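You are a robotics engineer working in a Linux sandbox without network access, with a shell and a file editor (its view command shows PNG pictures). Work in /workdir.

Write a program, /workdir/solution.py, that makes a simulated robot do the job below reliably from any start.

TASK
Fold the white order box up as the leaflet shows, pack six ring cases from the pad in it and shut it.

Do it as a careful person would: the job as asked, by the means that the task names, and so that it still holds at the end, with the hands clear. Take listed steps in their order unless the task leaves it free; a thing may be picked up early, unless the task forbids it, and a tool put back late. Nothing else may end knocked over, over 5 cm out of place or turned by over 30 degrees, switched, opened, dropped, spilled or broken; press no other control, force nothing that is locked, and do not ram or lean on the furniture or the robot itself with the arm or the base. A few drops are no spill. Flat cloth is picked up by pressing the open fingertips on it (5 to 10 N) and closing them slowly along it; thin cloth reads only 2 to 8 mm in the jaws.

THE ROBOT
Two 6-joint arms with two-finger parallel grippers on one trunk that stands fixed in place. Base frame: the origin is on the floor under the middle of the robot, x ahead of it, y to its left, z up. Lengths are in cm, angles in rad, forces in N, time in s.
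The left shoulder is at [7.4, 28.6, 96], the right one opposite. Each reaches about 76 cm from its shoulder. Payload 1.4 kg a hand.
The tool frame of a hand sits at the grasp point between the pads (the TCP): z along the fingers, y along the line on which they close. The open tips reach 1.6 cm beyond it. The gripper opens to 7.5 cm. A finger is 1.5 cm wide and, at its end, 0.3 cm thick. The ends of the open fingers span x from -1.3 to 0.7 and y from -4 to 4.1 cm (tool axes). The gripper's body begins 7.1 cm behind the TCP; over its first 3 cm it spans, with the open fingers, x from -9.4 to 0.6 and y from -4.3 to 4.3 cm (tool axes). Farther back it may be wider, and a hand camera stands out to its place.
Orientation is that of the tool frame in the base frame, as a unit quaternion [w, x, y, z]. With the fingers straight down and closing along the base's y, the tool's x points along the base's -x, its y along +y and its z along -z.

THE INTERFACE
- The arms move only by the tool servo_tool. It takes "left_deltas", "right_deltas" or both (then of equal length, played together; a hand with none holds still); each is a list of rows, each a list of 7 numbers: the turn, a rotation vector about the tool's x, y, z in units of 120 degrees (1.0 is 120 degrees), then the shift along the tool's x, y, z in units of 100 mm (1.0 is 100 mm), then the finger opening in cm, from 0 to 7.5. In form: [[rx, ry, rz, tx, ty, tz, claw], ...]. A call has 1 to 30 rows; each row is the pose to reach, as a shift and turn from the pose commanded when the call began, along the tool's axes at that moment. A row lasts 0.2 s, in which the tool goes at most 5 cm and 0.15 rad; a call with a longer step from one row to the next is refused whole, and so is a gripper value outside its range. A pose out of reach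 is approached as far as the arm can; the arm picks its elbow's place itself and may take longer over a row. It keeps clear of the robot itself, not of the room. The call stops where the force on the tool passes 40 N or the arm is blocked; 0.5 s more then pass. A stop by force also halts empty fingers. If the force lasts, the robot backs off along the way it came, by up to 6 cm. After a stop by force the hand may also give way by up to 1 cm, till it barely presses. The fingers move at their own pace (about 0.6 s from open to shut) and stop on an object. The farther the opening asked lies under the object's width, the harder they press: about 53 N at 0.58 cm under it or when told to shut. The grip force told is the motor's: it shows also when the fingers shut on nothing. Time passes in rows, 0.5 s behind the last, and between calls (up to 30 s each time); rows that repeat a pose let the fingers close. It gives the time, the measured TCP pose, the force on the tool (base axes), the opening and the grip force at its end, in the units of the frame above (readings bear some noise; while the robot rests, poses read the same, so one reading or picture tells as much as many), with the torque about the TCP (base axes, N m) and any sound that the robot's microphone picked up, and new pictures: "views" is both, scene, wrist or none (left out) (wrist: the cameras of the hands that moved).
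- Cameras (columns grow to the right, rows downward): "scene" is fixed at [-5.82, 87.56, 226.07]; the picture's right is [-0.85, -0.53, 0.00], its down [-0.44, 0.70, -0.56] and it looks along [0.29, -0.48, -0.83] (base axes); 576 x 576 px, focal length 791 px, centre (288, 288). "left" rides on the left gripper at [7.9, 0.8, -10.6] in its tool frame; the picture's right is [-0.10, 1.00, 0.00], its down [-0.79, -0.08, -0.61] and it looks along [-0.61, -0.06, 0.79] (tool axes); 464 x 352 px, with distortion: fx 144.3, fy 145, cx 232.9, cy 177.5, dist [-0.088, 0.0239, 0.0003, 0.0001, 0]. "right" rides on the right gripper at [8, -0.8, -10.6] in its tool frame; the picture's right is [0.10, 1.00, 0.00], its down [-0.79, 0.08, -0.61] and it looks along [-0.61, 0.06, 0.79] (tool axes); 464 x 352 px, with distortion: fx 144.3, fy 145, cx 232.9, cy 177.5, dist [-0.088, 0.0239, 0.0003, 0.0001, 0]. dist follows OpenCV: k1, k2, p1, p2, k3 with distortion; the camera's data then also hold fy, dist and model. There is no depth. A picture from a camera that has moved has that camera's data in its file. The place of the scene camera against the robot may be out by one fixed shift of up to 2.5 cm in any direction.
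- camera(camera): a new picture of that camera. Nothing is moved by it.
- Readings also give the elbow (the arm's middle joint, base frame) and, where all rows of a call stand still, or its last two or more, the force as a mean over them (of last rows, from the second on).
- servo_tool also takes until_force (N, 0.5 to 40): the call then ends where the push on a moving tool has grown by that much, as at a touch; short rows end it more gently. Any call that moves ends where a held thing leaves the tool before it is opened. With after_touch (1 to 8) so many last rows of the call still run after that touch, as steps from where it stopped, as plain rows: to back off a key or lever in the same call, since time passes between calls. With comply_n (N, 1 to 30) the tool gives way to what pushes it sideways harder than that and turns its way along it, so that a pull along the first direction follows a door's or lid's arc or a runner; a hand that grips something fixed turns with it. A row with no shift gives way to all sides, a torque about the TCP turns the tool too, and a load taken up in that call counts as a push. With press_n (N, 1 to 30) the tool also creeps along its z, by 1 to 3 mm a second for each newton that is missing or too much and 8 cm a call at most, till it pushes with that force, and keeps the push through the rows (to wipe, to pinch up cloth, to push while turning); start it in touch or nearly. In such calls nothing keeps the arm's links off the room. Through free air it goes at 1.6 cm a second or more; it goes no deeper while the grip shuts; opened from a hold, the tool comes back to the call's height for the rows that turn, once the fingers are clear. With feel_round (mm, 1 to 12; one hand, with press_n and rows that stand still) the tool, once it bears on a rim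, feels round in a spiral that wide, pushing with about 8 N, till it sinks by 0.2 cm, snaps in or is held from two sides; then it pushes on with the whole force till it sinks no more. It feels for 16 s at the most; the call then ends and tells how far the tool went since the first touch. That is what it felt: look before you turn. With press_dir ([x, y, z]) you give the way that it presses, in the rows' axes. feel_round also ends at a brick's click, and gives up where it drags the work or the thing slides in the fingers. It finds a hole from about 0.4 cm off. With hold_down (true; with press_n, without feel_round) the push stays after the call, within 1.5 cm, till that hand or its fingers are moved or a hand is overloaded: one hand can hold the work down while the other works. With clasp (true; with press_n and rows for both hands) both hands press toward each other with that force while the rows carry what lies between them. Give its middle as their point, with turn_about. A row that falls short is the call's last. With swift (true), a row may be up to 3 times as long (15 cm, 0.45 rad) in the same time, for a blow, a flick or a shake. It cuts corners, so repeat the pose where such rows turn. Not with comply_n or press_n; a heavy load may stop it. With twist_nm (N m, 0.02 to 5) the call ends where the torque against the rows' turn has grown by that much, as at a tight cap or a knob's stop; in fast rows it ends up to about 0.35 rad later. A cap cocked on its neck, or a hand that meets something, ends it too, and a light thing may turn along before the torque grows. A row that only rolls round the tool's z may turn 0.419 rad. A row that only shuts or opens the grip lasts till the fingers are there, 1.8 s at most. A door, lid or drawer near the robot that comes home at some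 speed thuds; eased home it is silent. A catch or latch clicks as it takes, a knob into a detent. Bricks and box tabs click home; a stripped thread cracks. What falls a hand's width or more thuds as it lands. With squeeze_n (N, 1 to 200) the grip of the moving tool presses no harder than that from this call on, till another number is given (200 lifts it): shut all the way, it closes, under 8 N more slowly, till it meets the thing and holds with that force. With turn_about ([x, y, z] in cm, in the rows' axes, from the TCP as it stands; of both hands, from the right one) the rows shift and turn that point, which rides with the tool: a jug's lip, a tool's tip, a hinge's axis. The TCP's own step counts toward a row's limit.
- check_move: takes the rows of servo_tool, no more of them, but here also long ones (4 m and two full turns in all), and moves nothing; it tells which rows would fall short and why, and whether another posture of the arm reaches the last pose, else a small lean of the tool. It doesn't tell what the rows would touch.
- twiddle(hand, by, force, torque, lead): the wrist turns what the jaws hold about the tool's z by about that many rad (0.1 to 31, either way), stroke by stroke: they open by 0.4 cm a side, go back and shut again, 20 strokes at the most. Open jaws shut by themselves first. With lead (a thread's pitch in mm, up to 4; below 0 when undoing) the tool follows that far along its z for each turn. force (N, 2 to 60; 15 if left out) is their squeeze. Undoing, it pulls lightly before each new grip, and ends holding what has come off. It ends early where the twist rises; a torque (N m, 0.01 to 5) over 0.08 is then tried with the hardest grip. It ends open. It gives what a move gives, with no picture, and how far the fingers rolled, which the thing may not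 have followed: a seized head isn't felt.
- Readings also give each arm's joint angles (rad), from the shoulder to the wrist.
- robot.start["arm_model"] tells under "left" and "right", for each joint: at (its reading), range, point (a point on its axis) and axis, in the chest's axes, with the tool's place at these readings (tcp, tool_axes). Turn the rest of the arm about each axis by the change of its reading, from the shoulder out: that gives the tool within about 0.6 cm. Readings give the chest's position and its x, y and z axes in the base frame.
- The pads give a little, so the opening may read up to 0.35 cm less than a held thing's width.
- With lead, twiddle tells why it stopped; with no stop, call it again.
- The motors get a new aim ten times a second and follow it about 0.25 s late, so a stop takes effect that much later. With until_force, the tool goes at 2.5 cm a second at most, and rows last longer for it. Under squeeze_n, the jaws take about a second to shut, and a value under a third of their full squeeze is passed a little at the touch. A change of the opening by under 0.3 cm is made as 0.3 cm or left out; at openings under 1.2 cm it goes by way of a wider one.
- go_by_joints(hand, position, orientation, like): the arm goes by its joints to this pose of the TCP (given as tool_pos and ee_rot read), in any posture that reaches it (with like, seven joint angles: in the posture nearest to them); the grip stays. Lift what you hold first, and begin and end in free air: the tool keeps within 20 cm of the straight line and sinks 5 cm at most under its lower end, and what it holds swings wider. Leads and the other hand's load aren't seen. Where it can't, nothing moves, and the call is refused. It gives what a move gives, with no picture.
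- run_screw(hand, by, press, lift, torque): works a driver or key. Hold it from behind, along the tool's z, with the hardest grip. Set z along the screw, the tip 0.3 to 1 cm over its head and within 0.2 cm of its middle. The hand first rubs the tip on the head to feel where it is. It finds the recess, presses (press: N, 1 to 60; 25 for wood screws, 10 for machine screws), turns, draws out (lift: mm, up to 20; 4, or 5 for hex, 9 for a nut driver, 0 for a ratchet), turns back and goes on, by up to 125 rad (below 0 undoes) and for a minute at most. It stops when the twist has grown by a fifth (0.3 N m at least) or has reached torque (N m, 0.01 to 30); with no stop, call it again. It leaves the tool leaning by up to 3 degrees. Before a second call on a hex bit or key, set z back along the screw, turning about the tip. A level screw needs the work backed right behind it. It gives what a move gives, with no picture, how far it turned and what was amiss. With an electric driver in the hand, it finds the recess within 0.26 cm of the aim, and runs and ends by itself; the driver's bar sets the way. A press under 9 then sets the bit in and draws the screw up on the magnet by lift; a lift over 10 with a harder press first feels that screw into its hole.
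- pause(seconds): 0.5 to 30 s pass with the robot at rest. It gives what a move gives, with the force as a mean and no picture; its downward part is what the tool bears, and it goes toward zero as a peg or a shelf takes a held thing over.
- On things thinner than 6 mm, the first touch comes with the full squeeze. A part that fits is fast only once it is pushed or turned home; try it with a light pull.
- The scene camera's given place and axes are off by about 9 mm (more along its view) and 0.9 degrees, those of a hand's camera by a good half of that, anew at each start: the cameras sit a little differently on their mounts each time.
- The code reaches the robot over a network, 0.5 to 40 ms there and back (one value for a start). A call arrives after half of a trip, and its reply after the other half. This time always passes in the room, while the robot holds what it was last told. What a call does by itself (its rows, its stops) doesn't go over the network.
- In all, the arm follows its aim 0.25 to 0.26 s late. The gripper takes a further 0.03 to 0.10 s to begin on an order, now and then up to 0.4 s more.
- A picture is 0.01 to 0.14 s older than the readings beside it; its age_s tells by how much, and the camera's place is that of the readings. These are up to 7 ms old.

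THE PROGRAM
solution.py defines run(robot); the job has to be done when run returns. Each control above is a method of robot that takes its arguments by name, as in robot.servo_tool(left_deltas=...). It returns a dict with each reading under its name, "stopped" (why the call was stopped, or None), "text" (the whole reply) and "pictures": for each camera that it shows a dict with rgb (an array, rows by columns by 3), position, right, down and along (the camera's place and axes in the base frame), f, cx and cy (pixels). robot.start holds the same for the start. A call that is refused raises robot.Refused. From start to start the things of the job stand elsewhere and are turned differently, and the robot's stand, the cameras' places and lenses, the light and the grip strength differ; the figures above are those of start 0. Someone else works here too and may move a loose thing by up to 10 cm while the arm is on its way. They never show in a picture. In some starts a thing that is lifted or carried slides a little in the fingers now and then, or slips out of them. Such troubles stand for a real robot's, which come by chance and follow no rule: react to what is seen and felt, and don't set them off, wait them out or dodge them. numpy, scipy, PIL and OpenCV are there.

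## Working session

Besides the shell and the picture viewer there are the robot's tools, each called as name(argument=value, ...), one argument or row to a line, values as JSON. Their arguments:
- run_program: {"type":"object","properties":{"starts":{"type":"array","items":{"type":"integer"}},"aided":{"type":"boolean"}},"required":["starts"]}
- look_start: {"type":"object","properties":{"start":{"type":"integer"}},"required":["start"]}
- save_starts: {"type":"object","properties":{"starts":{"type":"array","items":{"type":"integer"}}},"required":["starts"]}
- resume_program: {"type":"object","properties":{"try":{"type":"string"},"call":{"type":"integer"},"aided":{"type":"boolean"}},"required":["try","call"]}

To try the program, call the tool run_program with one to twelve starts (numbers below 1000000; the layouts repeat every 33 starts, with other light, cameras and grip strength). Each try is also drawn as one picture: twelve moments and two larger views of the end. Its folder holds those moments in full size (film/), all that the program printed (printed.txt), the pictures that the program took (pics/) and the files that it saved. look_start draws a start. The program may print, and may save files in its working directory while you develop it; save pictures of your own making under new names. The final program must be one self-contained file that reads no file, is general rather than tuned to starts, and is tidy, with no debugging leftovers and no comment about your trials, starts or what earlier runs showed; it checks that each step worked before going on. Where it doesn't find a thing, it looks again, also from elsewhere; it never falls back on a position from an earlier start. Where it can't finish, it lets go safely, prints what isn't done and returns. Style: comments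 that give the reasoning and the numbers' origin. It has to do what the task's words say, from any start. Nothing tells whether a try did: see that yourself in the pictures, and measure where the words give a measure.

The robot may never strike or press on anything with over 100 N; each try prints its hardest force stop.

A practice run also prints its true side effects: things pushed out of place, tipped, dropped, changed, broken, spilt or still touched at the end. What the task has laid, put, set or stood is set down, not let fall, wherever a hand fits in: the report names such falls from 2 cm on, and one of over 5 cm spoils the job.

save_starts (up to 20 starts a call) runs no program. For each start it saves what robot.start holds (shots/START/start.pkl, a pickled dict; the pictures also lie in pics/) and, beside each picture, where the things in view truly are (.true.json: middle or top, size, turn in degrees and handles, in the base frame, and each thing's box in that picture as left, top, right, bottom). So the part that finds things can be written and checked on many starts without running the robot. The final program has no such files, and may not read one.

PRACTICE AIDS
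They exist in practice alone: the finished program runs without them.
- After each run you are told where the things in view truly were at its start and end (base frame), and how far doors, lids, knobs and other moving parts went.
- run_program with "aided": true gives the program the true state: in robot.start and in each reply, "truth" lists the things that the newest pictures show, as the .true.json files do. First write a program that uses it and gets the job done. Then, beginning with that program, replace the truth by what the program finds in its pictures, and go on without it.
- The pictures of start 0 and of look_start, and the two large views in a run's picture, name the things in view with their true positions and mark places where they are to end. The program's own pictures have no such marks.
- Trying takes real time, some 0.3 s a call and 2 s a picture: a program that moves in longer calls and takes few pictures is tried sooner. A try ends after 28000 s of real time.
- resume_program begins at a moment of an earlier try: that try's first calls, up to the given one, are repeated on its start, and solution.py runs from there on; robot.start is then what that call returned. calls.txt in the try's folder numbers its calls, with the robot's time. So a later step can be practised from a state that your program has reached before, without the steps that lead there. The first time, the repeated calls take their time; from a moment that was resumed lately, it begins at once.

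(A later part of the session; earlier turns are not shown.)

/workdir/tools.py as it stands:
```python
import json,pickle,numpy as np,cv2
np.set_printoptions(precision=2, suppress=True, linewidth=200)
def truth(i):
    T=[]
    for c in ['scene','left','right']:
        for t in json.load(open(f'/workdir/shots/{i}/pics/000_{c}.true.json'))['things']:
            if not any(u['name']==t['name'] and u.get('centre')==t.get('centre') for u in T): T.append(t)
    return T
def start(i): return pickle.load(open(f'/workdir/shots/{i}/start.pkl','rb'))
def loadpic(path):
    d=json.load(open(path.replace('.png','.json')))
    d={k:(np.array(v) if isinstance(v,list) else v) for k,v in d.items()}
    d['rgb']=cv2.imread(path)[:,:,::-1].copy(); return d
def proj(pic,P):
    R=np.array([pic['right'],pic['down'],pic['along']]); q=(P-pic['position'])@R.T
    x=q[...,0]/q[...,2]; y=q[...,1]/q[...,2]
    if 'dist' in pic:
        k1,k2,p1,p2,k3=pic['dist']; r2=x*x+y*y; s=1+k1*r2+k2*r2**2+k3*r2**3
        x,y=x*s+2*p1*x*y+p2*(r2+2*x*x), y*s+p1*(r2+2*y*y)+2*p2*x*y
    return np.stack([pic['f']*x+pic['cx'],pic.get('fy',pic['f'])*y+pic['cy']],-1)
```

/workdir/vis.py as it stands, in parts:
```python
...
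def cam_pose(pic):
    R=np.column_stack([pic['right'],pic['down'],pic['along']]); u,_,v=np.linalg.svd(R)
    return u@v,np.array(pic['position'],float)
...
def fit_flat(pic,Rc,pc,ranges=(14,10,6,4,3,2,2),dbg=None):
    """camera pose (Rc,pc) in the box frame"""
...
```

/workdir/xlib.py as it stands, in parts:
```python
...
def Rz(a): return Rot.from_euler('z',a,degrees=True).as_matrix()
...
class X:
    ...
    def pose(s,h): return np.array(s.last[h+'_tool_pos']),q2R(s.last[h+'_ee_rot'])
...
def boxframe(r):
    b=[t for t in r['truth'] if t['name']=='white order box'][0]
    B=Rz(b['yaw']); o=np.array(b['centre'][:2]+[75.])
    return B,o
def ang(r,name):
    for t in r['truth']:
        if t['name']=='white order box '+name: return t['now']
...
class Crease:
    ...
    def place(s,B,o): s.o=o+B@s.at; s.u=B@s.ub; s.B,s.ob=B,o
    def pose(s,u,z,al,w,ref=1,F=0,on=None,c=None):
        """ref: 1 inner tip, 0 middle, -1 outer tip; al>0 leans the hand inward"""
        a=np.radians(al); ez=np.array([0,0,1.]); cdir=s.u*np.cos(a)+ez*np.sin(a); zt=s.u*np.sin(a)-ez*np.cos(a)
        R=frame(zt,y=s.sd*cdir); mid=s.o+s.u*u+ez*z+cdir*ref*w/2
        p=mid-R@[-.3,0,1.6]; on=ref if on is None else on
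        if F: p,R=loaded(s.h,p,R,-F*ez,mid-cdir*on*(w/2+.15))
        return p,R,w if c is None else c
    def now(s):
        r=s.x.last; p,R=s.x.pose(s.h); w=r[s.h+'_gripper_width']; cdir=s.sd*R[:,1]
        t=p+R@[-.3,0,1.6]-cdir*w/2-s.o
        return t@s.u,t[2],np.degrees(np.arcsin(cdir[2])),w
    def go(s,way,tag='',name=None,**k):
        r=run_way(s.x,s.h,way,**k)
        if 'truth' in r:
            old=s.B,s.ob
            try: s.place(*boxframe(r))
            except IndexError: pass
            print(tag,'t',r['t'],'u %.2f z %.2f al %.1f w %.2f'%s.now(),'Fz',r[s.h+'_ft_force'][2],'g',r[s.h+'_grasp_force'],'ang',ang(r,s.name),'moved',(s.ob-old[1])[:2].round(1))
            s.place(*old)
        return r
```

run_program(
  starts=[11],
  aided=true,
)

```text
start 11: the program ran to its end; ended at 56 s after 26 calls; force stops 0; side effects: none; picture: runs/019_start11/film.png
truly, at the start (base frame, cm): white order box middle [46.7, 11.7, 75.1], turned 11.0 degrees; ring case middle [47.0, -24.7, 76.9], turned -17.0 degrees; white order box inside top [46.6, 11.8, 75.3], turned 11.0 degrees; ring case middle [44.4, -32.8, 76.9], turned -22.0 degrees; ring case middle [49.6, -16.6, 76.9], turned -14.0 degrees; ring case middle [42.0, -14.2, 76.9], turned -21.0 degrees; ring case middle [36.8, -30.4, 76.9], turned -15.0 degrees; ring case middle [39.4, -22.3, 76.9], turned -13.0 degrees; white order box left front ear middle [36.4, -1.3, 75.1], turned to -0.0 degrees (shut 90.0, open 0.0); white order box left side middle [34.3, 9.2, 75.1], turned to 0.0 degrees (shut 90.0, open 0.0); white order box left back ear middle [32.2, 19.6, 75.1], turned to 0.0 degrees (shut 90.0, open 0.0); white order box front wall middle [48.7, 1.3, 75.1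], turned to -0.0 degrees (shut 90.0, open 0.0); white order box wall top middle [49.3, -1.5, 75.1], turned to 0.0 degrees (shut 90.0, open 0.0); white order box inner wall middle [49.8, -4.2, 75.1], turned to 0.0 degrees (shut 90.0, open 0.0); pad middle [43.2, -23.5, 75.3], turned -18.0 degrees; white order box back wall middle [44.6, 22.1, 75.1], turned to -0.0 degrees (shut 90.0, open 0.0)
truly, at the end (base frame, cm): white order box middle [48.6, 11.9, 75.1], turned 13.0 degrees; ring case middle [47.0, -24.7, 76.9], turned -17.0 degrees; white order box inside top [48.5, 12.1, 75.3], turned 13.0 degrees; ring case middle [44.4, -32.8, 76.9], turned -22.0 degrees; ring case middle [49.6, -16.6, 76.9], turned -14.0 degrees; ring case middle [42.0, -14.2, 76.9], turned -21.0 degrees; ring case middle [36.8, -30.4, 76.9], turned -15.0 degrees; ring case middle [39.4, -22.3, 76.9], turned -13.0 degrees; white order box left side middle [36.5, 9.1, 76.2], turned to 25.1 degrees (shut 90.0, open 0.0); white order box left back ear middle [34.2, 19.4, 76.2], turned to 0.1 degrees (shut 90.0, open 0.0); white order box left front ear middle [38.9, -1.3, 76.2], turned to 0.0 degrees (shut 90.0, open 0.0); white order box back wall middle [46.2, 22.3, 75.2], turned to 0.1 degrees (shut 90.0, open 0.0); white order box front wall middle [51.0, 1.5, 75.2], turned to 0.9 degrees (shut 90.0, open 0.0); white order box left lid wing middle [32.6, 29.8, 75.2], turned to 0.0 degrees (shut 90.0, open 0.0); white order box wall top middle [51.6, -1.2, 75.2], turned to -0.1 degrees (shut 90.0, open 0.0); white order box inner wall middle [52.2, -3.9, 75.3], turned to -0.0 degrees (shut 90.0, open 0.0)
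truly, parts that move: white order box left front ear turns from 90 (shut) to 0 (open) degrees: -0 at the start, -0 to -0 on the way, 0 at the end; white order box left side turns from 90 (shut) to 0 (open) degrees: 0 at the start, 0 to 50.8 on the way, 25.1 at the end; white order box left back ear turns from 90 (shut) to 0 (open) degrees: 0 at the start, 0 to 0.1 on the way, 0.1 at the end; white order box front wall turns from 90 (shut) to 0 (open) degrees: -0 at the start, -0 to 1.1 on the way, 0.9 at the end; white order box wall top turns from 90 (shut) to 0 (open) degrees: 0 at the start, -0.1 to 0 on the way, -0.1 at the end; white order box inner wall turns from 90 (shut) to 0 (open) degrees: 0 at the start, 0 to 0 on the way, -0 at the end; white order box back wall turns from 90 (shut) to 0 (open) degrees: -0 at the start, -0 to 0.4 on the way, 0.1 at the end; white order box left lid wing turns from 90 (shut) to 0 (open) degrees: 0 at the start, 0 to 0 on the way, 0 at the end
above t 2.5 u -1.72 z 8.28 al -0.1 w 7.49 Fz 0.4 g 0.0 ang 0.0 moved [0. 0.]
down t 5.3 u -1.68 z 0.10 al -1.7 w 7.49 Fz 23.7 g 0.0 ang 0.0 moved [0. 0.]
close t 6.8 u -1.70 z 0.08 al -1.7 w 6.95 Fz 24.0 g 12.3 ang 0.4 moved [-0.1  0. ]
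pivot t 9.1 u -1.87 z 0.07 al 22.6 w 3.92 Fz 22.5 g 0.0 ang 6.1 moved [-0.4 -0.2]
hold t 10.9 u -1.73 z 0.11 al 21.9 w 0.22 Fz 22.3 g 0.1 ang 6.1 moved [-0.6 -0.4]
open t 13.0 u -1.54 z 1.06 al 0.9 w 7.45 Fz -1.0 g 0.0 ang 6.1 moved [-0.6 -0.4]
down t 15.5 u -1.52 z 0.11 al -1.7 w 7.49 Fz 24.6 g 0.0 ang 6.1 moved [0. 0.]
close t 17.1 u -1.56 z 0.09 al -1.7 w 6.80 Fz 24.1 g 14.4 ang 6.1 moved [-0.1  0. ]
pivot t 20.6 u 0.25 z 0.14 al 26.2 w 4.57 Fz 22.1 g 14.2 ang 32.0 moved [0.5 0.1]
hold t 22.2 u 0.43 z 0.16 al 25.6 w 4.46 Fz 23.9 g 8.2 ang 31.3 moved [0.5 0.1]
open t 24.3 u 0.50 z 1.16 al 0.8 w 7.49 Fz -1.0 g 0.1 ang 13.3 moved [0.5 0.1]
down t 26.8 u -1.51 z 0.00 al 0.9 w 7.49 Fz 24.8 g 0.0 ang 13.3 moved [0. 0.]
close t 28.3 u -1.55 z 0.05 al 0.4 w 6.70 Fz 24.5 g 8.4 ang 13.5 moved [0. 0.]
pivot t 31.1 u -0.80 z 0.07 al 26.8 w 5.33 Fz 22.0 g 6.4 ang 42.4 moved [0.3 0. ]
hold t 32.6 u 0.28 z 0.11 al 26.0 w 4.54 Fz 22.6 g 10.1 ang 34.9 moved [0.6 0.1]
open t 34.7 u 0.35 z 1.38 al 0.8 w 7.49 Fz -0.3 g 0.0 ang 18.5 moved [0.6 0.1]
down t 37.2 u -1.38 z -0.03 al 1.2 w 7.49 Fz 24.7 g 0.0 ang 18.5 moved [0. 0.]
close t 38.8 u -1.39 z 0.01 al 0.6 w 6.48 Fz 24.5 g 8.9 ang 18.6 moved [0. 0.]
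pivot t 41.5 u -0.13 z 0.08 al 27.3 w 4.68 Fz 23.8 g 4.5 ang 45.3 moved [0.6 0.2]
hold t 43.0 u 0.24 z 0.11 al 25.7 w 4.46 Fz 24.1 g 15.1 ang 42.3 moved [0.7 0.2]
open t 45.1 u 0.28 z 0.97 al 0.8 w 7.49 Fz -0.1 g 0.2 ang 21.7 moved [0.7 0.2]
down t 47.7 u -1.60 z -0.03 al 1.1 w 7.49 Fz 23.4 g 0.0 ang 21.7 moved [0. 0.]
close t 49.2 u -1.64 z 0.00 al 0.6 w 6.66 Fz 23.8 g 14.5 ang 22.1 moved [0. 0.]
pivot t 52.6 u 0.10 z 0.10 al 27.5 w 4.28 Fz 20.4 g 16.5 ang 50.8 moved [0.7 0.2]
hold t 54.1 u 0.34 z 0.12 al 25.4 w 4.28 Fz 24.3 g 15.8 ang 48.7 moved [0.7 0.2]
open t 56.3 u 0.59 z 1.02 al 0.6 w 7.49 Fz -0.3 g 0.0 ang 25.1 moved [0.7 0.2]
```

```bash
cd /workdir && cat runs/019_start11/printed.txt | cut -c1-170
```

```text
above t 2.5 u -1.72 z 8.28 al -0.1 w 7.49 Fz 0.4 g 0.0 ang 0.0 moved [0. 0.]
down t 5.3 u -1.68 z 0.10 al -1.7 w 7.49 Fz 23.7 g 0.0 ang 0.0 moved [0. 0.]
close t 6.8 u -1.70 z 0.08 al -1.7 w 6.95 Fz 24.0 g 12.3 ang 0.4 moved [-0.1  0. ]
pivot t 9.1 u -1.87 z 0.07 al 22.6 w 3.92 Fz 22.5 g 0.0 ang 6.1 moved [-0.4 -0.2]
hold t 10.9 u -1.73 z 0.11 al 21.9 w 0.22 Fz 22.3 g 0.1 ang 6.1 moved [-0.6 -0.4]
open t 13.0 u -1.54 z 1.06 al 0.9 w 7.45 Fz -1.0 g 0.0 ang 6.1 moved [-0.6 -0.4]
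down t 15.5 u -1.52 z 0.11 al -1.7 w 7.49 Fz 24.6 g 0.0 ang 6.1 moved [0. 0.]
close t 17.1 u -1.56 z 0.09 al -1.7 w 6.80 Fz 24.1 g 14.4 ang 6.1 moved [-0.1  0. ]
pivot t 20.6 u 0.25 z 0.14 al 26.2 w 4.57 Fz 22.1 g 14.2 ang 32.0 moved [0.5 0.1]
hold t 22.2 u 0.43 z 0.16 al 25.6 w 4.46 Fz 23.9 g 8.2 ang 31.3 moved [0.5 0.1]
open t 24.3 u 0.50 z 1.16 al 0.8 w 7.49 Fz -1.0 g 0.1 ang 13.3 moved [0.5 0.1]
down t 26.8 u -1.51 z 0.00 al 0.9 w 7.49 Fz 24.8 g 0.0 ang 13.3 moved [0. 0.]
close t 28.3 u -1.55 z 0.05 al 0.4 w 6.70 Fz 24.5 g 8.4 ang 13.5 moved [0. 0.]
pivot t 31.1 u -0.80 z 0.07 al 26.8 w 5.33 Fz 22.0 g 6.4 ang 42.4 moved [0.3 0. ]
hold t 32.6 u 0.28 z 0.11 al 26.0 w 4.54 Fz 22.6 g 10.1 ang 34.9 moved [0.6 0.1]
open t 34.7 u 0.35 z 1.38 al 0.8 w 7.49 Fz -0.3 g 0.0 ang 18.5 moved [0.6 0.1]
down t 37.2 u -1.38 z -0.03 al 1.2 w 7.49 Fz 24.7 g 0.0 ang 18.5 moved [0. 0.]
close t 38.8 u -1.39 z 0.01 al 0.6 w 6.48 Fz 24.5 g 8.9 ang 18.6 moved [0. 0.]
pivot t 41.5 u -0.13 z 0.08 al 27.3 w 4.68 Fz 23.8 g 4.5 ang 45.3 moved [0.6 0.2]
hold t 43.0 u 0.24 z 0.11 al 25.7 w 4.46 Fz 24.1 g 15.1 ang 42.3 moved [0.7 0.2]
open t 45.1 u 0.28 z 0.97 al 0.8 w 7.49 Fz -0.1 g 0.2 ang 21.7 moved [0.7 0.2]
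down t 47.7 u -1.60 z -0.03 al 1.1 w 7.49 Fz 23.4 g 0.0 ang 21.7 moved [0. 0.]
close t 49.2 u -1.64 z 0.00 al 0.6 w 6.66 Fz 23.8 g 14.5 ang 22.1 moved [0. 0.]
pivot t 52.6 u 0.10 z 0.10 al 27.5 w 4.28 Fz 20.4 g 16.5 ang 50.8 moved [0.7 0.2]
hold t 54.1 u 0.34 z 0.12 al 25.4 w 4.28 Fz 24.3 g 15.8 ang 48.7 moved [0.7 0.2]
open t 56.3 u 0.59 z 1.02 al 0.6 w 7.49 Fz -0.3 g 0.0 ang 25.1 moved [0.7 0.2]
```

```bash
cd /workdir
cat > steps.py <<'EOF'
def edge_geo(L,d,th):
    return np.array([d+.3+L*np.cos(th)+.15*np.sin(th),L*np.sin(th)-.15*np.cos(th)-.15])
def follow(L,d,th0,a0,al):
    f=lambda a:np.array([-np.sin(np.radians(a)),np.cos(np.radians(a))]); c=lambda a:np.array([np.cos(np.radians(a)),np.sin(np.radians(a))])
    hh=edge_geo(L,d,th0)@f(a0)
    for t in np.radians(np.arange(0,120,.5)):
        if edge_geo(L,d,t)@f(al)>=hh: break
    return edge_geo(L,d,t)@c(al)-edge_geo(L,d,th0)@c(a0)
def lift(C,F=24,amax=28,goal=20):
    x=C.x; P=C.pose; h=C.h; L=C.L
    for it in range(5):
        C.place(*boxframe(x.last)); th=np.radians(C.angle())
        if np.degrees(th)>goal: return
        d=min(2.4,6.7-L*np.cos(th)); w0=d+L*np.cos(th); a0=-2.3
        C.go([P(-d,1.5,a0,7.5)]*2+[P(-d,.8,a0,7.5),P(-d,.3,a0,7.5)]+[P(-d,.3,a0,7.5,F=f,on=0.3) for f in(5,10,15,20,F,F)],'')
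        C.go([P(-d,.3,a0,w0,F=F,on=0.6,c=0)]*5,'close',squeeze_n=12)
        w0=x.last[h+'_gripper_width']; d=w0-L*np.cos(th)
        u=C.now()[0]
        way=[P(u,.3+.3*np.sin(np.radians(a)),a,w0+follow(L,d,th,a0,a)-.1-a/100,F=F) for a in(6,14,22)+(amax,)*8]
        C.go(way,'pivot',squeeze_n=200)
        w=C.now()[3]
        C.go([P(u,.4,amax,v,F=F) for v in np.linspace(w,7.5,3)[1:]]+[P(u,.4,amax/2,7.5,F=10),P(u,1.5,0,7.5)],'open')
def erect(C,over=22):
    x=C.x; P=C.pose; L=C.L; C.place(*boxframe(x.last)); th=np.radians(C.angle())
    ue=L*np.cos(th); ze=L*np.sin(th); hh=min(1.3,ze-.6); z0=ze-hh
    C.go([P(ue-2.6,z0+1,0,7.5,0)]+[P(ue-2.6,z0,0,7.5,0)]*2,'')
    way=[]
    for t in np.radians(np.linspace(np.degrees(th),88,10)):
        w=hh/np.tan(t)+.3/np.sin(t); way.append(P(L*np.cos(t)-w/2+.15,L*np.sin(t)-hh,0,w,0))
    w0=way[0][2]
    way=[P(ue-v/2+.15,z0,0,v,0) for v in np.linspace(6,w0,3)]+way+[P(0,L-hh,0,0,0)]*4
    while len(way)>0:
        r=C.go(way,'erect'); way=way[-5:] if r['stopped'] else []
    C.r=L-hh
def tilt(C,al,hold=8):
    P=C.pose; r=C.r
    C.go([P(-r*np.sin(np.radians(a)),r*np.cos(np.radians(a)),a,0,0,F=3) for a in list(np.linspace(0,al,5)[1:])+[al]*hold],'tilt')
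def release(C,al=0):
    P=C.pose; r=C.r
    C.go([P(0,r,0,0,0)]*2+[P(.5,r,0,3,0),P(1,r,0,6,0)]+[P(1,r,0,7.5,0)]*2+[P(1,r+4,0,7.5,0)],'release')
def carry(C,B,o,n=14):
    B0,o0=C.B,C.ob; rv=Rot.from_matrix(B0.T@B).as_rotvec(); way=[]
    for k in np.r_[np.linspace(0,1,n+1)[1:],1,1]:
        C.place(B0@Rot.from_rotvec(rv*k).as_matrix(),o0+(o-o0)*k); way.append(C.pose(0,C.r,0,0,0))
    C.go(way,'carry')
def crease(x,h,name,at,u,L,**k):
    C=Crease(x,h,*boxframe(x.last),at,u,L,**k); C.name=name; C.angle=lambda:ang(x.last,name); return C
EOF
sed -i "s/        if 'truth' in r:/        if 'truth' in r and tag:/" xlib.py
cat > exp8.py <<'EOF'
def run(robot):
    x=X(robot); h='left'
    C=crease(x,h,'left side',(-10.15,0),(-1,0),4.93,sd=None); print(C.sd)
    C.go([C.pose(-1.8,8,0,7.5)],'above',views='both')
    lift(C); erect(C); tilt(C,25); tilt(C,0,0); C.place(*boxframe(x.last))
    carry(C,Rz(-8),np.array([38,16,75.])); release(C)
    C=crease(x,h,'right side',(10.15,0),(1,0),4.93); print(C.sd)
    C.go([C.pose(-8,12,0,7.5),C.pose(-1.8,8,0,7.5)],'above',views='both')
    lift(C); erect(C); tilt(C,45); release(C)
    C.go([C.pose(-8,15,0,7.5)],'above',views='both')
EOF
cat xlib.py steps.py exp8.py > solution.py
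```

```text
(no output)
```

run_program(
  starts=[11],
  aided=true,
)

```text
start 11: the program crashed; ended at 61 s after 28 calls; force stops 4, the hardest at 40 N; side effects: none; picture: runs/020_start11/film.png
truly, at the start (base frame, cm): white order box middle [46.7, 11.7, 75.1], turned 11.0 degrees; ring case middle [47.0, -24.7, 76.9], turned -17.0 degrees; white order box inside top [46.6, 11.8, 75.3], turned 11.0 degrees; ring case middle [44.4, -32.8, 76.9], turned -22.0 degrees; ring case middle [49.6, -16.6, 76.9], turned -14.0 degrees; ring case middle [42.0, -14.2, 76.9], turned -21.0 degrees; ring case middle [36.8, -30.4, 76.9], turned -15.0 degrees; ring case middle [39.4, -22.3, 76.9], turned -13.0 degrees; white order box left front ear middle [36.4, -1.3, 75.1], turned to -0.0 degrees (shut 90.0, open 0.0); white order box left side middle [34.3, 9.2, 75.1], turned to 0.0 degrees (shut 90.0, open 0.0); white order box left back ear middle [32.2, 19.6, 75.1], turned to 0.0 degrees (shut 90.0, open 0.0); white order box front wall middle [48.7, 1.3, 75.1], turned to -0.0 degrees (shut 90.0, open 0.0); white order box wall top middle [49.3, -1.5, 75.1], turned to 0.0 degrees (shut 90.0, open 0.0); white order box inner wall middle [49.8, -4.2, 75.1], turned to 0.0 degrees (shut 90.0, open 0.0); pad middle [43.2, -23.5, 75.3], turned -18.0 degrees; white order box back wall middle [44.6, 22.1, 75.1], turned to -0.0 degrees (shut 90.0, open 0.0)
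truly, at the end (base frame, cm): white order box middle [48.4, 12.1, 75.2], turned 12.0 degrees; ring case middle [47.0, -24.7, 76.9], turned -17.0 degrees; white order box inside top [48.4, 12.2, 75.3], turned 12.0 degrees; ring case middle [44.4, -32.8, 76.9], turned -22.0 degrees; ring case middle [49.6, -16.6, 76.9], turned -14.0 degrees; ring case middle [42.0, -14.2, 76.9], turned -21.0 degrees; ring case middle [36.8, -30.4, 76.9], turned -15.0 degrees; ring case middle [39.4, -22.3, 76.9], turned -13.0 degrees; white order box right side middle [60.8, 14.8, 75.2], turned to 0.2 degrees (shut 90.0, open 0.0); white order box back wall middle [46.2, 22.4, 75.1], turned to -0.0 degrees (shut 90.0, open 0.0); white order box front wall middle [50.7, 1.7, 75.2], turned to 0.2 degrees (shut 90.0, open 0.0); white order box right back ear middle [58.5, 25.1, 75.2], turned to 0.0 degrees (shut 90.0, open 0.0); white order box right front ear middle [63.1, 4.3, 75.2], turned to 0.1 degrees (shut 90.0, open 0.0); white order box wall top middle [51.3, -1.1, 75.2], turned to -0.0 degrees (shut 90.0, open 0.0); white order box left side middle [36.2, 9.4, 75.7], turned to 13.4 degrees (shut 90.0, open 0.0); white order box inner wall middle [51.9, -3.7, 75.2], turned to -0.0 degrees (shut 90.0, open 0.0)
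truly, parts that move: white order box left front ear turns from 90 (shut) to 0 (open) degrees: -0 at the start, -0 to -0 on the way, 0 at the end; white order box left side turns from 90 (shut) to 0 (open) degrees: 0 at the start, 0 to 14 on the way, 13.4 at the end; white order box left back ear turns from 90 (shut) to 0 (open) degrees: 0 at the start, 0 to 0.2 on the way, 0.1 at the end; white order box front wall turns from 90 (shut) to 0 (open) degrees: -0 at the start, -0 to 0.2 on the way, 0.2 at the end; white order box wall top turns from 90 (shut) to 0 (open) degrees: 0 at the start, 0 to 0 on the way, -0 at the end; white order box inner wall turns from 90 (shut) to 0 (open) degrees: 0 at the start, 0 to 0 on the way, -0 at the end; white order box back wall turns from 90 (shut) to 0 (open) degrees: -0 at the start, -0 to 0.2 on the way, -0 at the end; white order box left lid wing turns from 90 (shut) to 0 (open) degrees: 0 at the start, 0 to 0.1 on the way, 0.1 at the end
 t 23.0 u -1.56 z 0.47 al -2.6 w 6.66 Fz 0.4 g 0.0 ang 1.3 moved [0. 0.]
pivot t 26.2 u -1.46 z 0.05 al 28.1 w 5.94 Fz 25.5 g 0.1 ang 0.1 moved [ 0.  -0.1]
open t 27.9 u -1.25 z 0.81 al 1.7 w 7.49 Fz -3.0 g 0.0 ang 0.1 moved [ 0.  -0.1]
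close t 31.9 u -1.55 z 0.04 al -1.7 w 6.77 Fz 25.5 g 8.4 ang 0.1 moved [-0.1  0. ]
STOP stopped in row 4 (left hand): the force on the tool passed its limit at 40 N (the readings are from after the stop); the commanded pose is now the measured one []
pivot t 33.2 u -0.60 z 0.47 al 16.2 w 5.69 Fz 1.9 g 0.1 ang 4.4 moved [0.4 0.2]
open t 35.2 u -0.95 z 0.56 al 0.4 w 7.49 Fz -0.9 g 0.0 ang 4.4 moved [0.5 0.2]
close t 39.2 u -1.75 z 0.06 al -1.8 w 7.02 Fz 26.2 g 14.0 ang 4.9 moved [-0.2  0. ]
pivot t 41.9 u -1.37 z 0.06 al 27.2 w 5.94 Fz 24.6 g 0.1 ang 14.0 moved [0. 0.]
open t 43.7 u -1.36 z 0.54 al 0.3 w 7.49 Fz -1.3 g 0.0 ang 14.0 moved [0. 0.]
erect t 48.7 u 1.47 z 3.96 al -0.9 w 0.00 Fz 0.2 g 42.7 ang 13.4 moved [1.4 0.3]
tilt t 51.6 u -0.85 z 2.69 al 23.2 w 0.00 Fz 0.4 g 42.1 ang 13.4 moved [1.4 0.3]
tilt t 53.4 u 1.70 z 2.94 al 0.6 w 0.00 Fz -1.5 g 42.2 ang 13.4 moved [1.4 0.3]
carry t 57.1 u 8.55 z 3.57 al -0.7 w 0.00 Fz 0.4 g 42.9 ang 13.4 moved [10.4 -3.9]
release t 59.2 u 6.15 z 7.40 al -0.3 w 7.49 Fz -0.8 g 0.0 ang 13.4 moved [10.4 -3.9]
1
WARNING margin left -1
STOP None ['left hand out of reach, approached as far as the arm can: row 7 (row 7: joint 4 at its end (1 is at the shoulder); short by 2.0 cm and 0.017 rad)']
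above t 61.1 u -9.87 z 11.45 al 1.0 w 7.49 Fz -0.4 g 0.0 ang 0.2 moved [0. 0.]
Traceback (most recent call last):
  File "solution.py", line 215, in run
    lift(C); erect(C); tilt(C,45); release(C)
    ~~~~^^^
  File "solution.py", line 174, in lift
    C.go([P(-d,1.5,a0,7.5)]*2+[P(-d,.8,a0,7.5),P(-d,.3,a0,7.5)]+[P(-d,.3,a0,7.5,F=f,on=0.3) for f in(5,10,15,20,F,F)],'')
                                                                 ~^^^^^^^^^^^^^^^^^^^^^^^^^
  File "solution.py", line 145, in pose
    if F: p,R=loaded(s.h,p,R,-F*ez,mid-cdir*on*(w/2+.15))
              ~~~~~~^^^^^^^^^^^^^^^^^^^^^^^^^^^^^^^^^^^^^
  File "solution.py", line 117, in loaded
    if q is None: raise ValueError('reach %s'%p)
                  ^^^^^^^^^^^^^^^^^^^^^^^^^^^^^^
ValueError: reach [60.26 14.93 76.75]
```

```bash
cd /workdir && head -14 runs/020_start11/printed.txt | cut -c1-170; cat runs/020_start11/calls.txt | head -20 | tr '\n' ';'
```

```text
-1
above t 2.6 u -1.72 z 8.29 al 0.1 w 7.49 Fz 0.7 g 0.0 ang 0.0 moved [0. 0.]
STOP stopped in row 3 (left hand): the force on the tool passed its limit at 40 N (the readings are from after the stop); the commanded pose is now the measured one []
close t 6.3 u -1.84 z 0.47 al -2.5 w 6.98 Fz 0.5 g 0.1 ang 0.1 moved [-0.1  0. ]
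pivot t 9.5 u -1.70 z 0.03 al 27.8 w 6.26 Fz 25.5 g 0.0 ang 1.2 moved [-0.1  0. ]
open t 11.2 u -1.50 z 0.66 al 1.6 w 7.49 Fz -1.4 g 0.1 ang 1.2 moved [-0.1  0. ]
STOP stopped in row 2 (left hand): the force on the tool passed its limit at 40 N (the readings are from after the stop); the commanded pose is now the measured one []
close t 14.4 u -1.58 z 0.46 al -2.5 w 7.20 Fz 0.8 g 0.0 ang 1.2 moved [0. 0.]
pivot t 17.6 u -1.62 z 0.07 al 27.3 w 6.16 Fz 24.7 g 0.1 ang 1.2 moved [-0.1  0. ]
open t 19.3 u -1.39 z 0.88 al 1.4 w 7.49 Fz -1.2 g 0.0 ang 1.2 moved [-0.1  0. ]
STOP stopped in row 4 (left hand): the force on the tool passed its limit at 40 N (the readings are from after the stop); the commanded pose is now the measured one []
close t 23.0 u -1.56 z 0.47 al -2.6 w 6.66 Fz 0.4 g 0.0 ang 1.3 moved [0. 0.]
pivot t 26.2 u -1.46 z 0.05 al 28.1 w 5.94 Fz 25.5 g 0.1 ang 0.1 moved [ 0.  -0.1]
open t 27.9 u -1.25 z 0.81 al 1.7 w 7.49 Fz -3.0 g 0.0 ang 0.1 moved [ 0.  -0.1]
1 2.6 s servo_tool;2 5.3 s servo_tool;3 6.3 s servo_tool;4 9.5 s servo_tool;5 11.2 s servo_tool;6 13.7 s servo_tool;7 14.4 s servo_tool;8 17.6 s servo_tool;9 19.3 s servo_tool;10 21.9 s servo_tool;11 23.0 s servo_tool;12 26.2 s servo_tool;13 27.9 s servo_tool;14 30.4 s servo_tool;15 31.9 s servo_tool;16 33.2 s servo_tool;17 35.2 s servo_tool;18 37.7 s servo_tool;19 39.2 s servo_tool;20 41.9 s servo_tool;
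```

```bash
cd /workdir
python3 - <<'EOF'
s=open('steps.py').read()
a=s.index('def lift'); b=s.index('def tilt')
s=s[:a]+'''def setdown(C,F,d):
    P=C.pose; a0=-2.3
    C.go([P(-d,1.5,a0,7.5)]*2+[P(-d,.8,a0,7.5),P(-d,.3,a0,7.5)]+[P(-d,.3,a0,7.5,F=f*F,on=0.3) for f in(.3,.6,.85,1)],'')
def lift(C,F=18,amax=28,sq=10):
    x=C.x; P=C.pose; h=C.h; L=C.L
    C.place(*boxframe(x.last)); th=np.radians(C.angle())
    d=min(2.4,6.7-L*np.cos(th)); w0=d+L*np.cos(th); a0=-2.3
    setdown(C,F,d)
    C.go([P(-d,.3,a0,w0,F=F,on=0.6,c=0)]*5,'close',squeeze_n=sq)
    w0=x.last[h+'_gripper_width']
    C.go([P(-d,.3+.3*np.sin(np.radians(a)),a,w0-a/60,F=F,c=0) for a in(6,14,22)+(amax,)*6],'pivot')
    u,_,_,w=C.now()
    C.go([P(u,.4,amax,v,F=F/2) for v in np.linspace(w,7.5,3)[1:]]+[P(u,.4,amax/2,7.5,F=5),P(u,1.5,0,7.5)],'open',squeeze_n=200)
def erect(C,F=5):
    x=C.x; P=C.pose; L=C.L; C.place(*boxframe(x.last)); th=np.radians(C.angle())
    hh=L*np.sin(th); d=min(2.4,6.7-L*np.cos(th))
    setdown(C,10,d)
    way=[P(L*np.cos(th)-v,.3,-2.3,v,F=10,on=.3) for v in(6,5)]
    for w in(4.4,3.8,3.2,2.6,2.1,1.7,1.3,.9,.6,.3):
        t=max(th,np.arctan2(hh+.3,w-.3))
        way.append(P(L*np.cos(t)+.15,max(0,L*np.sin(t)-hh),0,w,-1,F=F,on=1))
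    way+=[P(0,L-hh,0,0,0,F=2)]*3
    r=C.go(way,'erect')
    if r['stopped']: C.go(way[-6:],'erect')
    C.r=L-hh
    return C.angle()>70
'''+s[b:]
open('steps.py','w').write(s)
EOF
cat > exp8.py <<'EOF'
def run(robot):
    x=X(robot); h='left'
    for name,at,u,L,am in(('left side',(-10.15,0),(-1,0),4.93,28),('left lid wing',(-9.76,22),(-1,0),4.14,28),('lid flap',(0,28.35),(0,1),4.0,40)):
        C=crease(x,h,name,at,u,L); print(C.sd)
        C.go([C.pose(-1.8,10,0,7.5)],'above',views='both')
        for i in range(3):
            lift(C,amax=am)
            if erect(C): break
            C.go([C.pose(2,4,0,7.5,0)]*3,'fail')
        release(C)
        C.go([C.pose(-1.8,10,0,7.5)],'')
EOF
cat xlib.py steps.py exp8.py > solution.py
```

```text
(no output)
```

run_program(
  starts=[7],
  aided=true,
)

```text
start 7: the program ran to its end; ended at 156 s after 72 calls; force stops 0; side effects: none; picture: runs/021_start7/film.png
truly, at the start (base frame, cm): white order box middle [41.9, 16.0, 75.1], turned -8.0 degrees; ring case middle [40.6, -24.7, 76.9], turned 99.0 degrees; white order box inside top [41.9, 16.2, 75.3], turned -8.0 degrees; ring case middle [48.9, -23.0, 76.9], turned 107.0 degrees; ring case middle [57.2, -21.2, 76.9], turned 105.0 degrees; ring case middle [55.5, -13.4, 76.9], turned 98.0 degrees; ring case middle [38.9, -16.9, 76.9], turned 106.0 degrees; ring case middle [47.2, -15.1, 76.9], turned 103.0 degrees; white order box left front ear middle [27.9, 7.2, 75.1], turned to -0.0 degrees (shut 90.0, open 0.0); white order box left side middle [29.4, 17.8, 75.1], turned to 0.0 degrees (shut 90.0, open 0.0); white order box front wall middle [40.4, 5.5, 75.1], turned to -0.0 degrees (shut 90.0, open 0.0); white order box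 wall top middle [40.0, 2.7, 75.1], turned to 0.0 degrees (shut 90.0, open 0.0); white order box inner wall middle [39.6, 0.0, 75.1], turned to 0.0 degrees (shut 90.0, open 0.0); white order box left back ear middle [30.9, 28.3, 75.1], turned to 0.0 degrees (shut 90.0, open 0.0); white order box back wall middle [43.4, 26.5, 75.1], turned to -0.0 degrees (shut 90.0, open 0.0); white order box right front ear middle [52.8, 3.6, 75.1], turned to -0.0 degrees (shut 90.0, open 0.0)
truly, at the end (base frame, cm): white order box middle [40.6, 13.0, 75.2], turned -5.0 degrees; ring case middle [40.6, -24.7, 76.9], turned 99.0 degrees; white order box inside top [40.7, 13.2, 75.3], turned -5.0 degrees; ring case middle [48.9, -23.0, 76.9], turned 107.0 degrees; ring case middle [57.2, -21.2, 76.9], turned 105.0 degrees; ring case middle [55.5, -13.4, 76.9], turned 98.0 degrees; ring case middle [38.9, -16.9, 76.9], turned 106.0 degrees; ring case middle [47.2, -15.1, 76.9], turned 103.0 degrees; white order box lid flap middle [43.2, 43.3, 75.1], turned to -0.0 degrees (shut 90.0, open 0.0); white order box lid middle [42.4, 33.7, 75.1], turned to -0.0 degrees (shut 90.0, open 0.0); white order box left lid wing middle [30.9, 34.9, 75.2], turned to 0.7 degrees (shut 90.0, open 0.0); white order box right lid wing middle [54.0, 33.0, 75.2], turned to 0.7 degrees (shut 90.0, open 0.0); perforated flask middle [55.5, 62.0, 82.5], turned -90.0 degrees; white order box back wall middle [41.5, 23.6, 75.1], turned to 0.0 degrees (shut 90.0, open 0.0); white order box left back ear middle [29.0, 24.6, 75.2], turned to 0.2 degrees (shut 90.0, open 0.0); white order box right back ear middle [54.1, 22.5, 75.2], turned to 0.2 degrees (shut 90.0, open 0.0)
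truly, parts that move: white order box left front ear turns from 90 (shut) to 0 (open) degrees: -0 at the start, -0 to 0.4 on the way, 0.3 at the end; white order box left side turns from 90 (shut) to 0 (open) degrees: 0 at the start, -0.3 to 0.6 on the way, 0.1 at the end; white order box front wall turns from 90 (shut) to 0 (open) degrees: -0 at the start, -0 to 0.5 on the way, 0.3 at the end; white order box wall top turns from 90 (shut) to 0 (open) degrees: 0 at the start, 0 to 0 on the way, -0 at the end; white order box inner wall turns from 90 (shut) to 0 (open) degrees: 0 at the start, 0 to 0 on the way, -0 at the end; white order box left back ear turns from 90 (shut) to 0 (open) degrees: 0 at the start, 0 to 0.5 on the way, 0.2 at the end; white order box back wall turns from 90 (shut) to 0 (open) degrees: -0 at the start, -0.3 to 0.1 on the way, 0 at the end; white order box right front ear turns from 90 (shut) to 0 (open) degrees: -0 at the start, -0 to -0 on the way, -0 at the end
.50 Fz -0.3 g 0.0 ang 0.3 moved [-0.1  0.2]
erect t 70.2 u 0.62 z 3.74 al 0.5 w 0.00 Fz 0.3 g 40.1 ang 0.0 moved [0.3 0. ]
fail t 71.3 u -1.38 z 3.88 al 0.2 w 7.50 Fz -0.4 g 0.1 ang 0.0 moved [0.3 0. ]
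close t 74.9 u -2.06 z 0.08 al -1.9 w 6.61 Fz 17.6 g 13.1 ang 0.1 moved [-0.1  0. ]
pivot t 77.8 u -2.39 z 0.01 al 25.3 w 2.07 Fz 12.6 g 0.0 ang 1.3 moved [-0.3  0.2]
open t 79.5 u -2.41 z 1.41 al 0.4 w 7.45 Fz -1.5 g 0.0 ang 1.3 moved [-0.3  0.2]
erect t 85.2 u 0.10 z 3.77 al 0.4 w 0.00 Fz 0.3 g 36.6 ang 0.0 moved [0.2 0.1]
fail t 86.3 u -1.89 z 3.86 al 0.4 w 7.50 Fz -1.1 g 0.0 ang 0.0 moved [0.2 0.1]
close t 90.1 u -2.08 z 0.08 al -2.1 w 6.55 Fz 16.8 g 12.3 ang 0.3 moved [0. 0.]
pivot t 92.5 u -2.12 z -0.02 al 26.0 w 3.02 Fz 11.8 g 0.0 ang 0.6 moved [-0.2  0.1]
open t 94.2 u -2.15 z 1.33 al 0.6 w 7.48 Fz 0.2 g 0.1 ang 0.6 moved [-0.2  0.1]
erect t 99.8 u 0.65 z 3.68 al 0.4 w 0.00 Fz -0.3 g 40.1 ang 0.0 moved [0.3 0. ]
fail t 101.0 u -1.37 z 3.81 al 0.2 w 7.50 Fz -0.3 g 0.1 ang 0.0 moved [0.3 0. ]
release t 102.9 u -2.52 z 7.70 al 0.3 w 7.50 Fz -0.6 g 0.1 ang 0.0 moved [0.3 0. ]
1
above t 106.3 u -1.67 z 9.94 al 0.1 w 7.50 Fz -0.4 g 0.0 ang 0.4 moved [0. 0.]
close t 110.2 u -2.20 z -0.12 al -1.0 w 6.72 Fz 17.6 g 11.3 ang 0.3 moved [0.  0.3]
pivot t 113.5 u -2.55 z 0.29 al 36.0 w 1.46 Fz 15.2 g 0.1 ang 0.1 moved [0.  0.6]
open t 115.5 u -2.62 z 1.57 al 0.4 w 7.50 Fz 0.3 g 0.2 ang 0.1 moved [0.  0.6]
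erect t 121.1 u 1.48 z 3.25 al -1.0 w 0.00 Fz -0.2 g 39.1 ang -0.2 moved [ 0.2 -1.6]
fail t 122.3 u -0.28 z 4.08 al -0.2 w 7.50 Fz 0.4 g 0.1 ang -0.2 moved [ 0.2 -1.6]
close t 125.9 u -2.16 z -0.11 al -1.2 w 6.61 Fz 16.2 g 12.0 ang 0.1 moved [0.  0.3]
pivot t 129.0 u -2.55 z 0.29 al 36.2 w 1.79 Fz 13.4 g 0.1 ang 0.1 moved [0.1 0.5]
open t 130.9 u -2.51 z 1.53 al 0.2 w 7.50 Fz 0.7 g 0.1 ang 0.1 moved [0.1 0.4]
erect t 136.6 u 1.26 z 3.24 al -0.8 w 0.00 Fz -0.5 g 39.9 ang -0.1 moved [ 0.2 -1.4]
fail t 137.7 u -0.40 z 4.06 al -0.1 w 7.50 Fz 1.0 g 0.1 ang -0.1 moved [ 0.2 -1.4]
close t 141.3 u -2.12 z -0.13 al -1.1 w 6.50 Fz 15.9 g 8.4 ang 0.1 moved [0.  0.3]
pivot t 144.3 u -2.42 z 0.23 al 36.0 w 1.85 Fz 12.9 g 0.1 ang 0.4 moved [0.  0.4]
open t 146.3 u -2.48 z 1.58 al 0.2 w 7.50 Fz 1.0 g 0.1 ang 0.4 moved [0.  0.4]
erect t 151.9 u 1.06 z 3.00 al -0.8 w 0.00 Fz -0.3 g 40.3 ang -0.0 moved [ 0.2 -1.3]
fail t 153.1 u -0.56 z 4.01 al 0.0 w 7.50 Fz -0.8 g 0.1 ang -0.0 moved [ 0.2 -1.3]
release t 155.0 u -1.65 z 7.57 al -0.5 w 7.50 Fz 0.0 g 0.0 ang -0.0 moved [ 0.2 -1.3]
```

```bash
cd /workdir && head -12 runs/021_start7/printed.txt | cut -c1-150; cat > t5.py <<'EOF'
from tools import *
from vis import *
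import glob,sys
b=[t for t in truth(7) if t['name']=='white order box'][0]
B=Rot.from_euler('z',b['yaw'],degrees=True).as_matrix(); o=np.array(b['centre'][:2]+[75.])
for f in sorted(glob.glob('runs/021_start7/pics/*left.png'))[:3]:
    pic=loadpic(f); R,p=cam_pose(pic)
    Rc,pc,res,n,_=fit_flat(pic,B.T@R,B.T@(p-o))
    print(f,res,n,'rot err (box axes)',np.degrees(Rot.from_matrix(Rc@(B.T@R).T).as_rotvec()),'pos',pc-B.T@(p-o))
EOF
python3 t5.py
```

```text
-1
above t 3.0 u -1.84 z 10.08 al 0.2 w 7.50 Fz 0.2 g 0.1 ang 0.0 moved [0. 0.]
close t 6.8 u -1.65 z 0.21 al -2.1 w 6.50 Fz 16.9 g 12.8 ang 0.1 moved [-0.1  0. ]
pivot t 9.2 u -1.78 z -0.09 al 26.1 w 3.36 Fz 11.1 g 0.0 ang 0.0 moved [-0.4 -0.1]
open t 10.9 u -1.81 z 1.37 al 0.2 w 7.45 Fz -1.3 g 0.1 ang 0.0 moved [-0.4 -0.1]
erect t 16.5 u 0.09 z 4.56 al 0.5 w 0.00 Fz 0.3 g 37.6 ang -0.0 moved [-0.1  0. ]
fail t 17.7 u -1.85 z 3.86 al 0.5 w 7.45 Fz -0.5 g 0.1 ang -0.0 moved [-0.1  0. ]
close t 21.3 u -1.49 z 0.20 al -2.0 w 6.38 Fz 18.2 g 7.7 ang 0.1 moved [-0.1  0. ]
pivot t 24.8 u -1.53 z -0.09 al 25.0 w 1.04 Fz 10.2 g 0.1 ang 0.6 moved [-0.7 -0.2]
open t 26.6 u -1.66 z 1.35 al 0.2 w 7.50 Fz -1.3 g 0.1 ang 0.6 moved [-0.8 -0.3]
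erect t 32.2 u 0.28 z 4.55 al 0.5 w 0.00 Fz -0.2 g 40.4 ang -0.1 moved [-0.1  0. ]
fail t 33.3 u -1.72 z 3.77 al 0.4 w 7.50 Fz -0.3 g 0.0 ang -0.1 moved [-0.1  0. ]
runs/021_start7/pics/000_left.png 0.17164469772677104 253 rot err (box axes) [0.66 1.54 2.64] pos [ 0.23 -0.41 -0.27]
runs/021_start7/pics/001_left.png 0.16084428649916752 136 rot err (box axes) [1.57 2.31 2.66] pos [-0.53  0.65 -0.2 ]
runs/021_start7/pics/031_left.png 0.22138327081042425 134 rot err (box axes) [-1.47  0.62  3.75] pos [ 2.86  0.35 -0.2 ]
```

View /workdir/runs/021_start7/film.png

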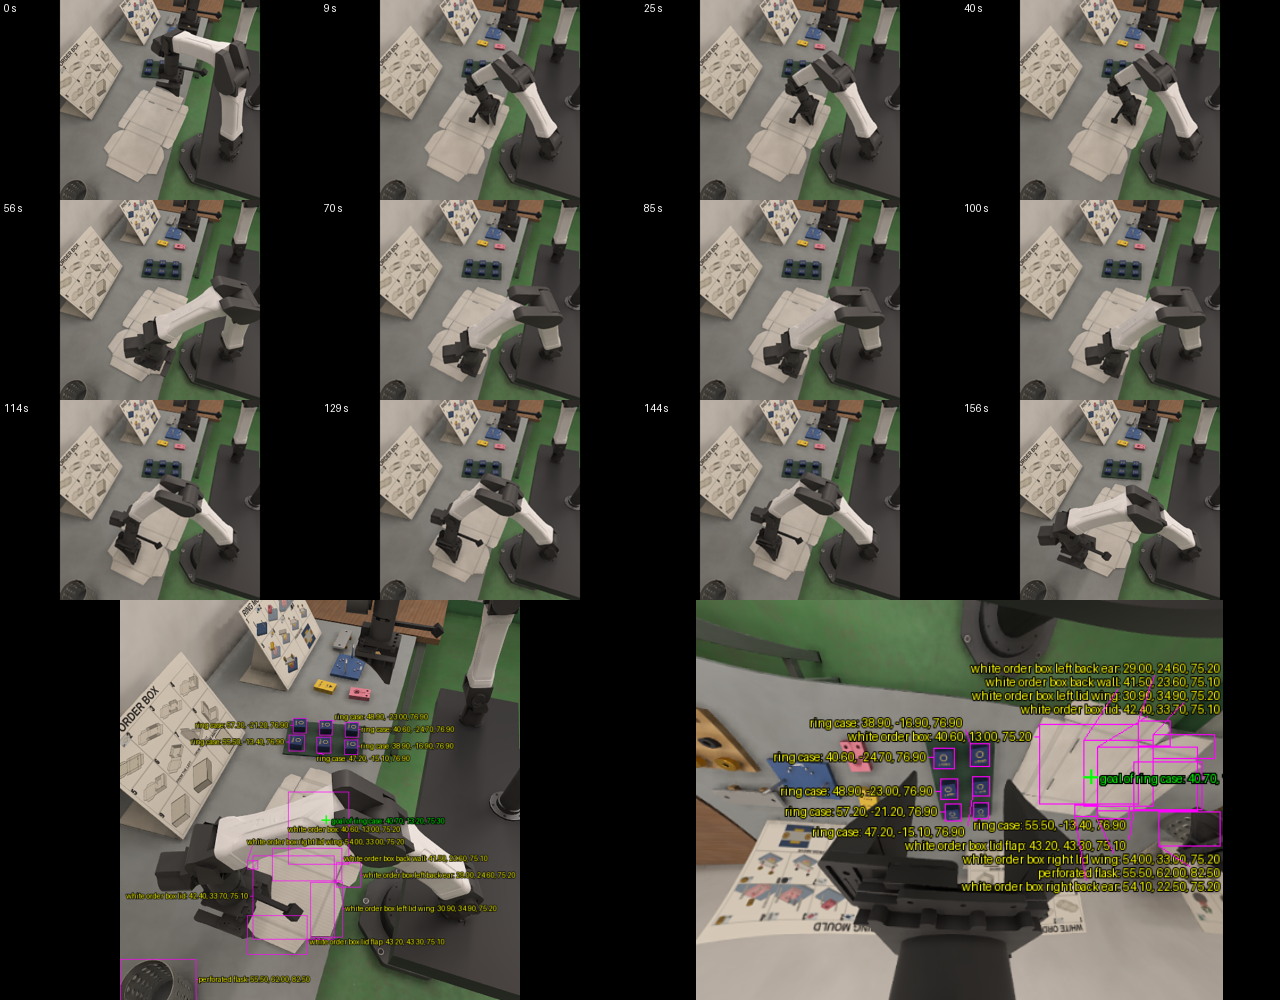

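```bash
cd /workdir && cat > exp8.py <<'EOF'
def run(robot):
    x=X(robot); h='left'
    C=crease(x,h,'left side',(-10.15,0),(-1,0),4.93); P=C.pose
    C.go([C.pose(-1.8,10,0,7.5)],'',views='both')
    for a0,F,sq,steps in((-4,18,12,(2,8)),(-6,18,12,(2,8)),(-8,18,12,(2,8)),(-6,18,18,(2,8)),(-6,12,8,(2,8)),(-6,18,12,(-4,-2,0,2,4,6,8))):
        C.place(*boxframe(x.last)); d=1.6; um=-d+3.75
        C.go([P(um,1.5,a0,7.5,0)]*2+[P(um,.8,a0,7.5,0),P(um,.2,a0,7.5,0)]+[P(um,.15,a0,7.5,0,F=f*F) for f in(.3,.6,.85,1)],'')
        C.go([P(um,.15,a0,7.5,0,F=F,c=0)]*5,'close %s'%((a0,F,sq),),squeeze_n=sq)
        u,z,al,w0=C.now()
        C.go([P(u,.3,a,w0,F=F,c=0) for a in steps+(8,)],'  pivot')
        C.go([P(u,.3,4,7.5,F=F/2),P(u,.3,0,7.5,F=F/2),P(u,1.5,0,7.5)],'',squeeze_n=200)
EOF
cat xlib.py steps.py exp8.py > solution.py
```

```text
(no output)
```

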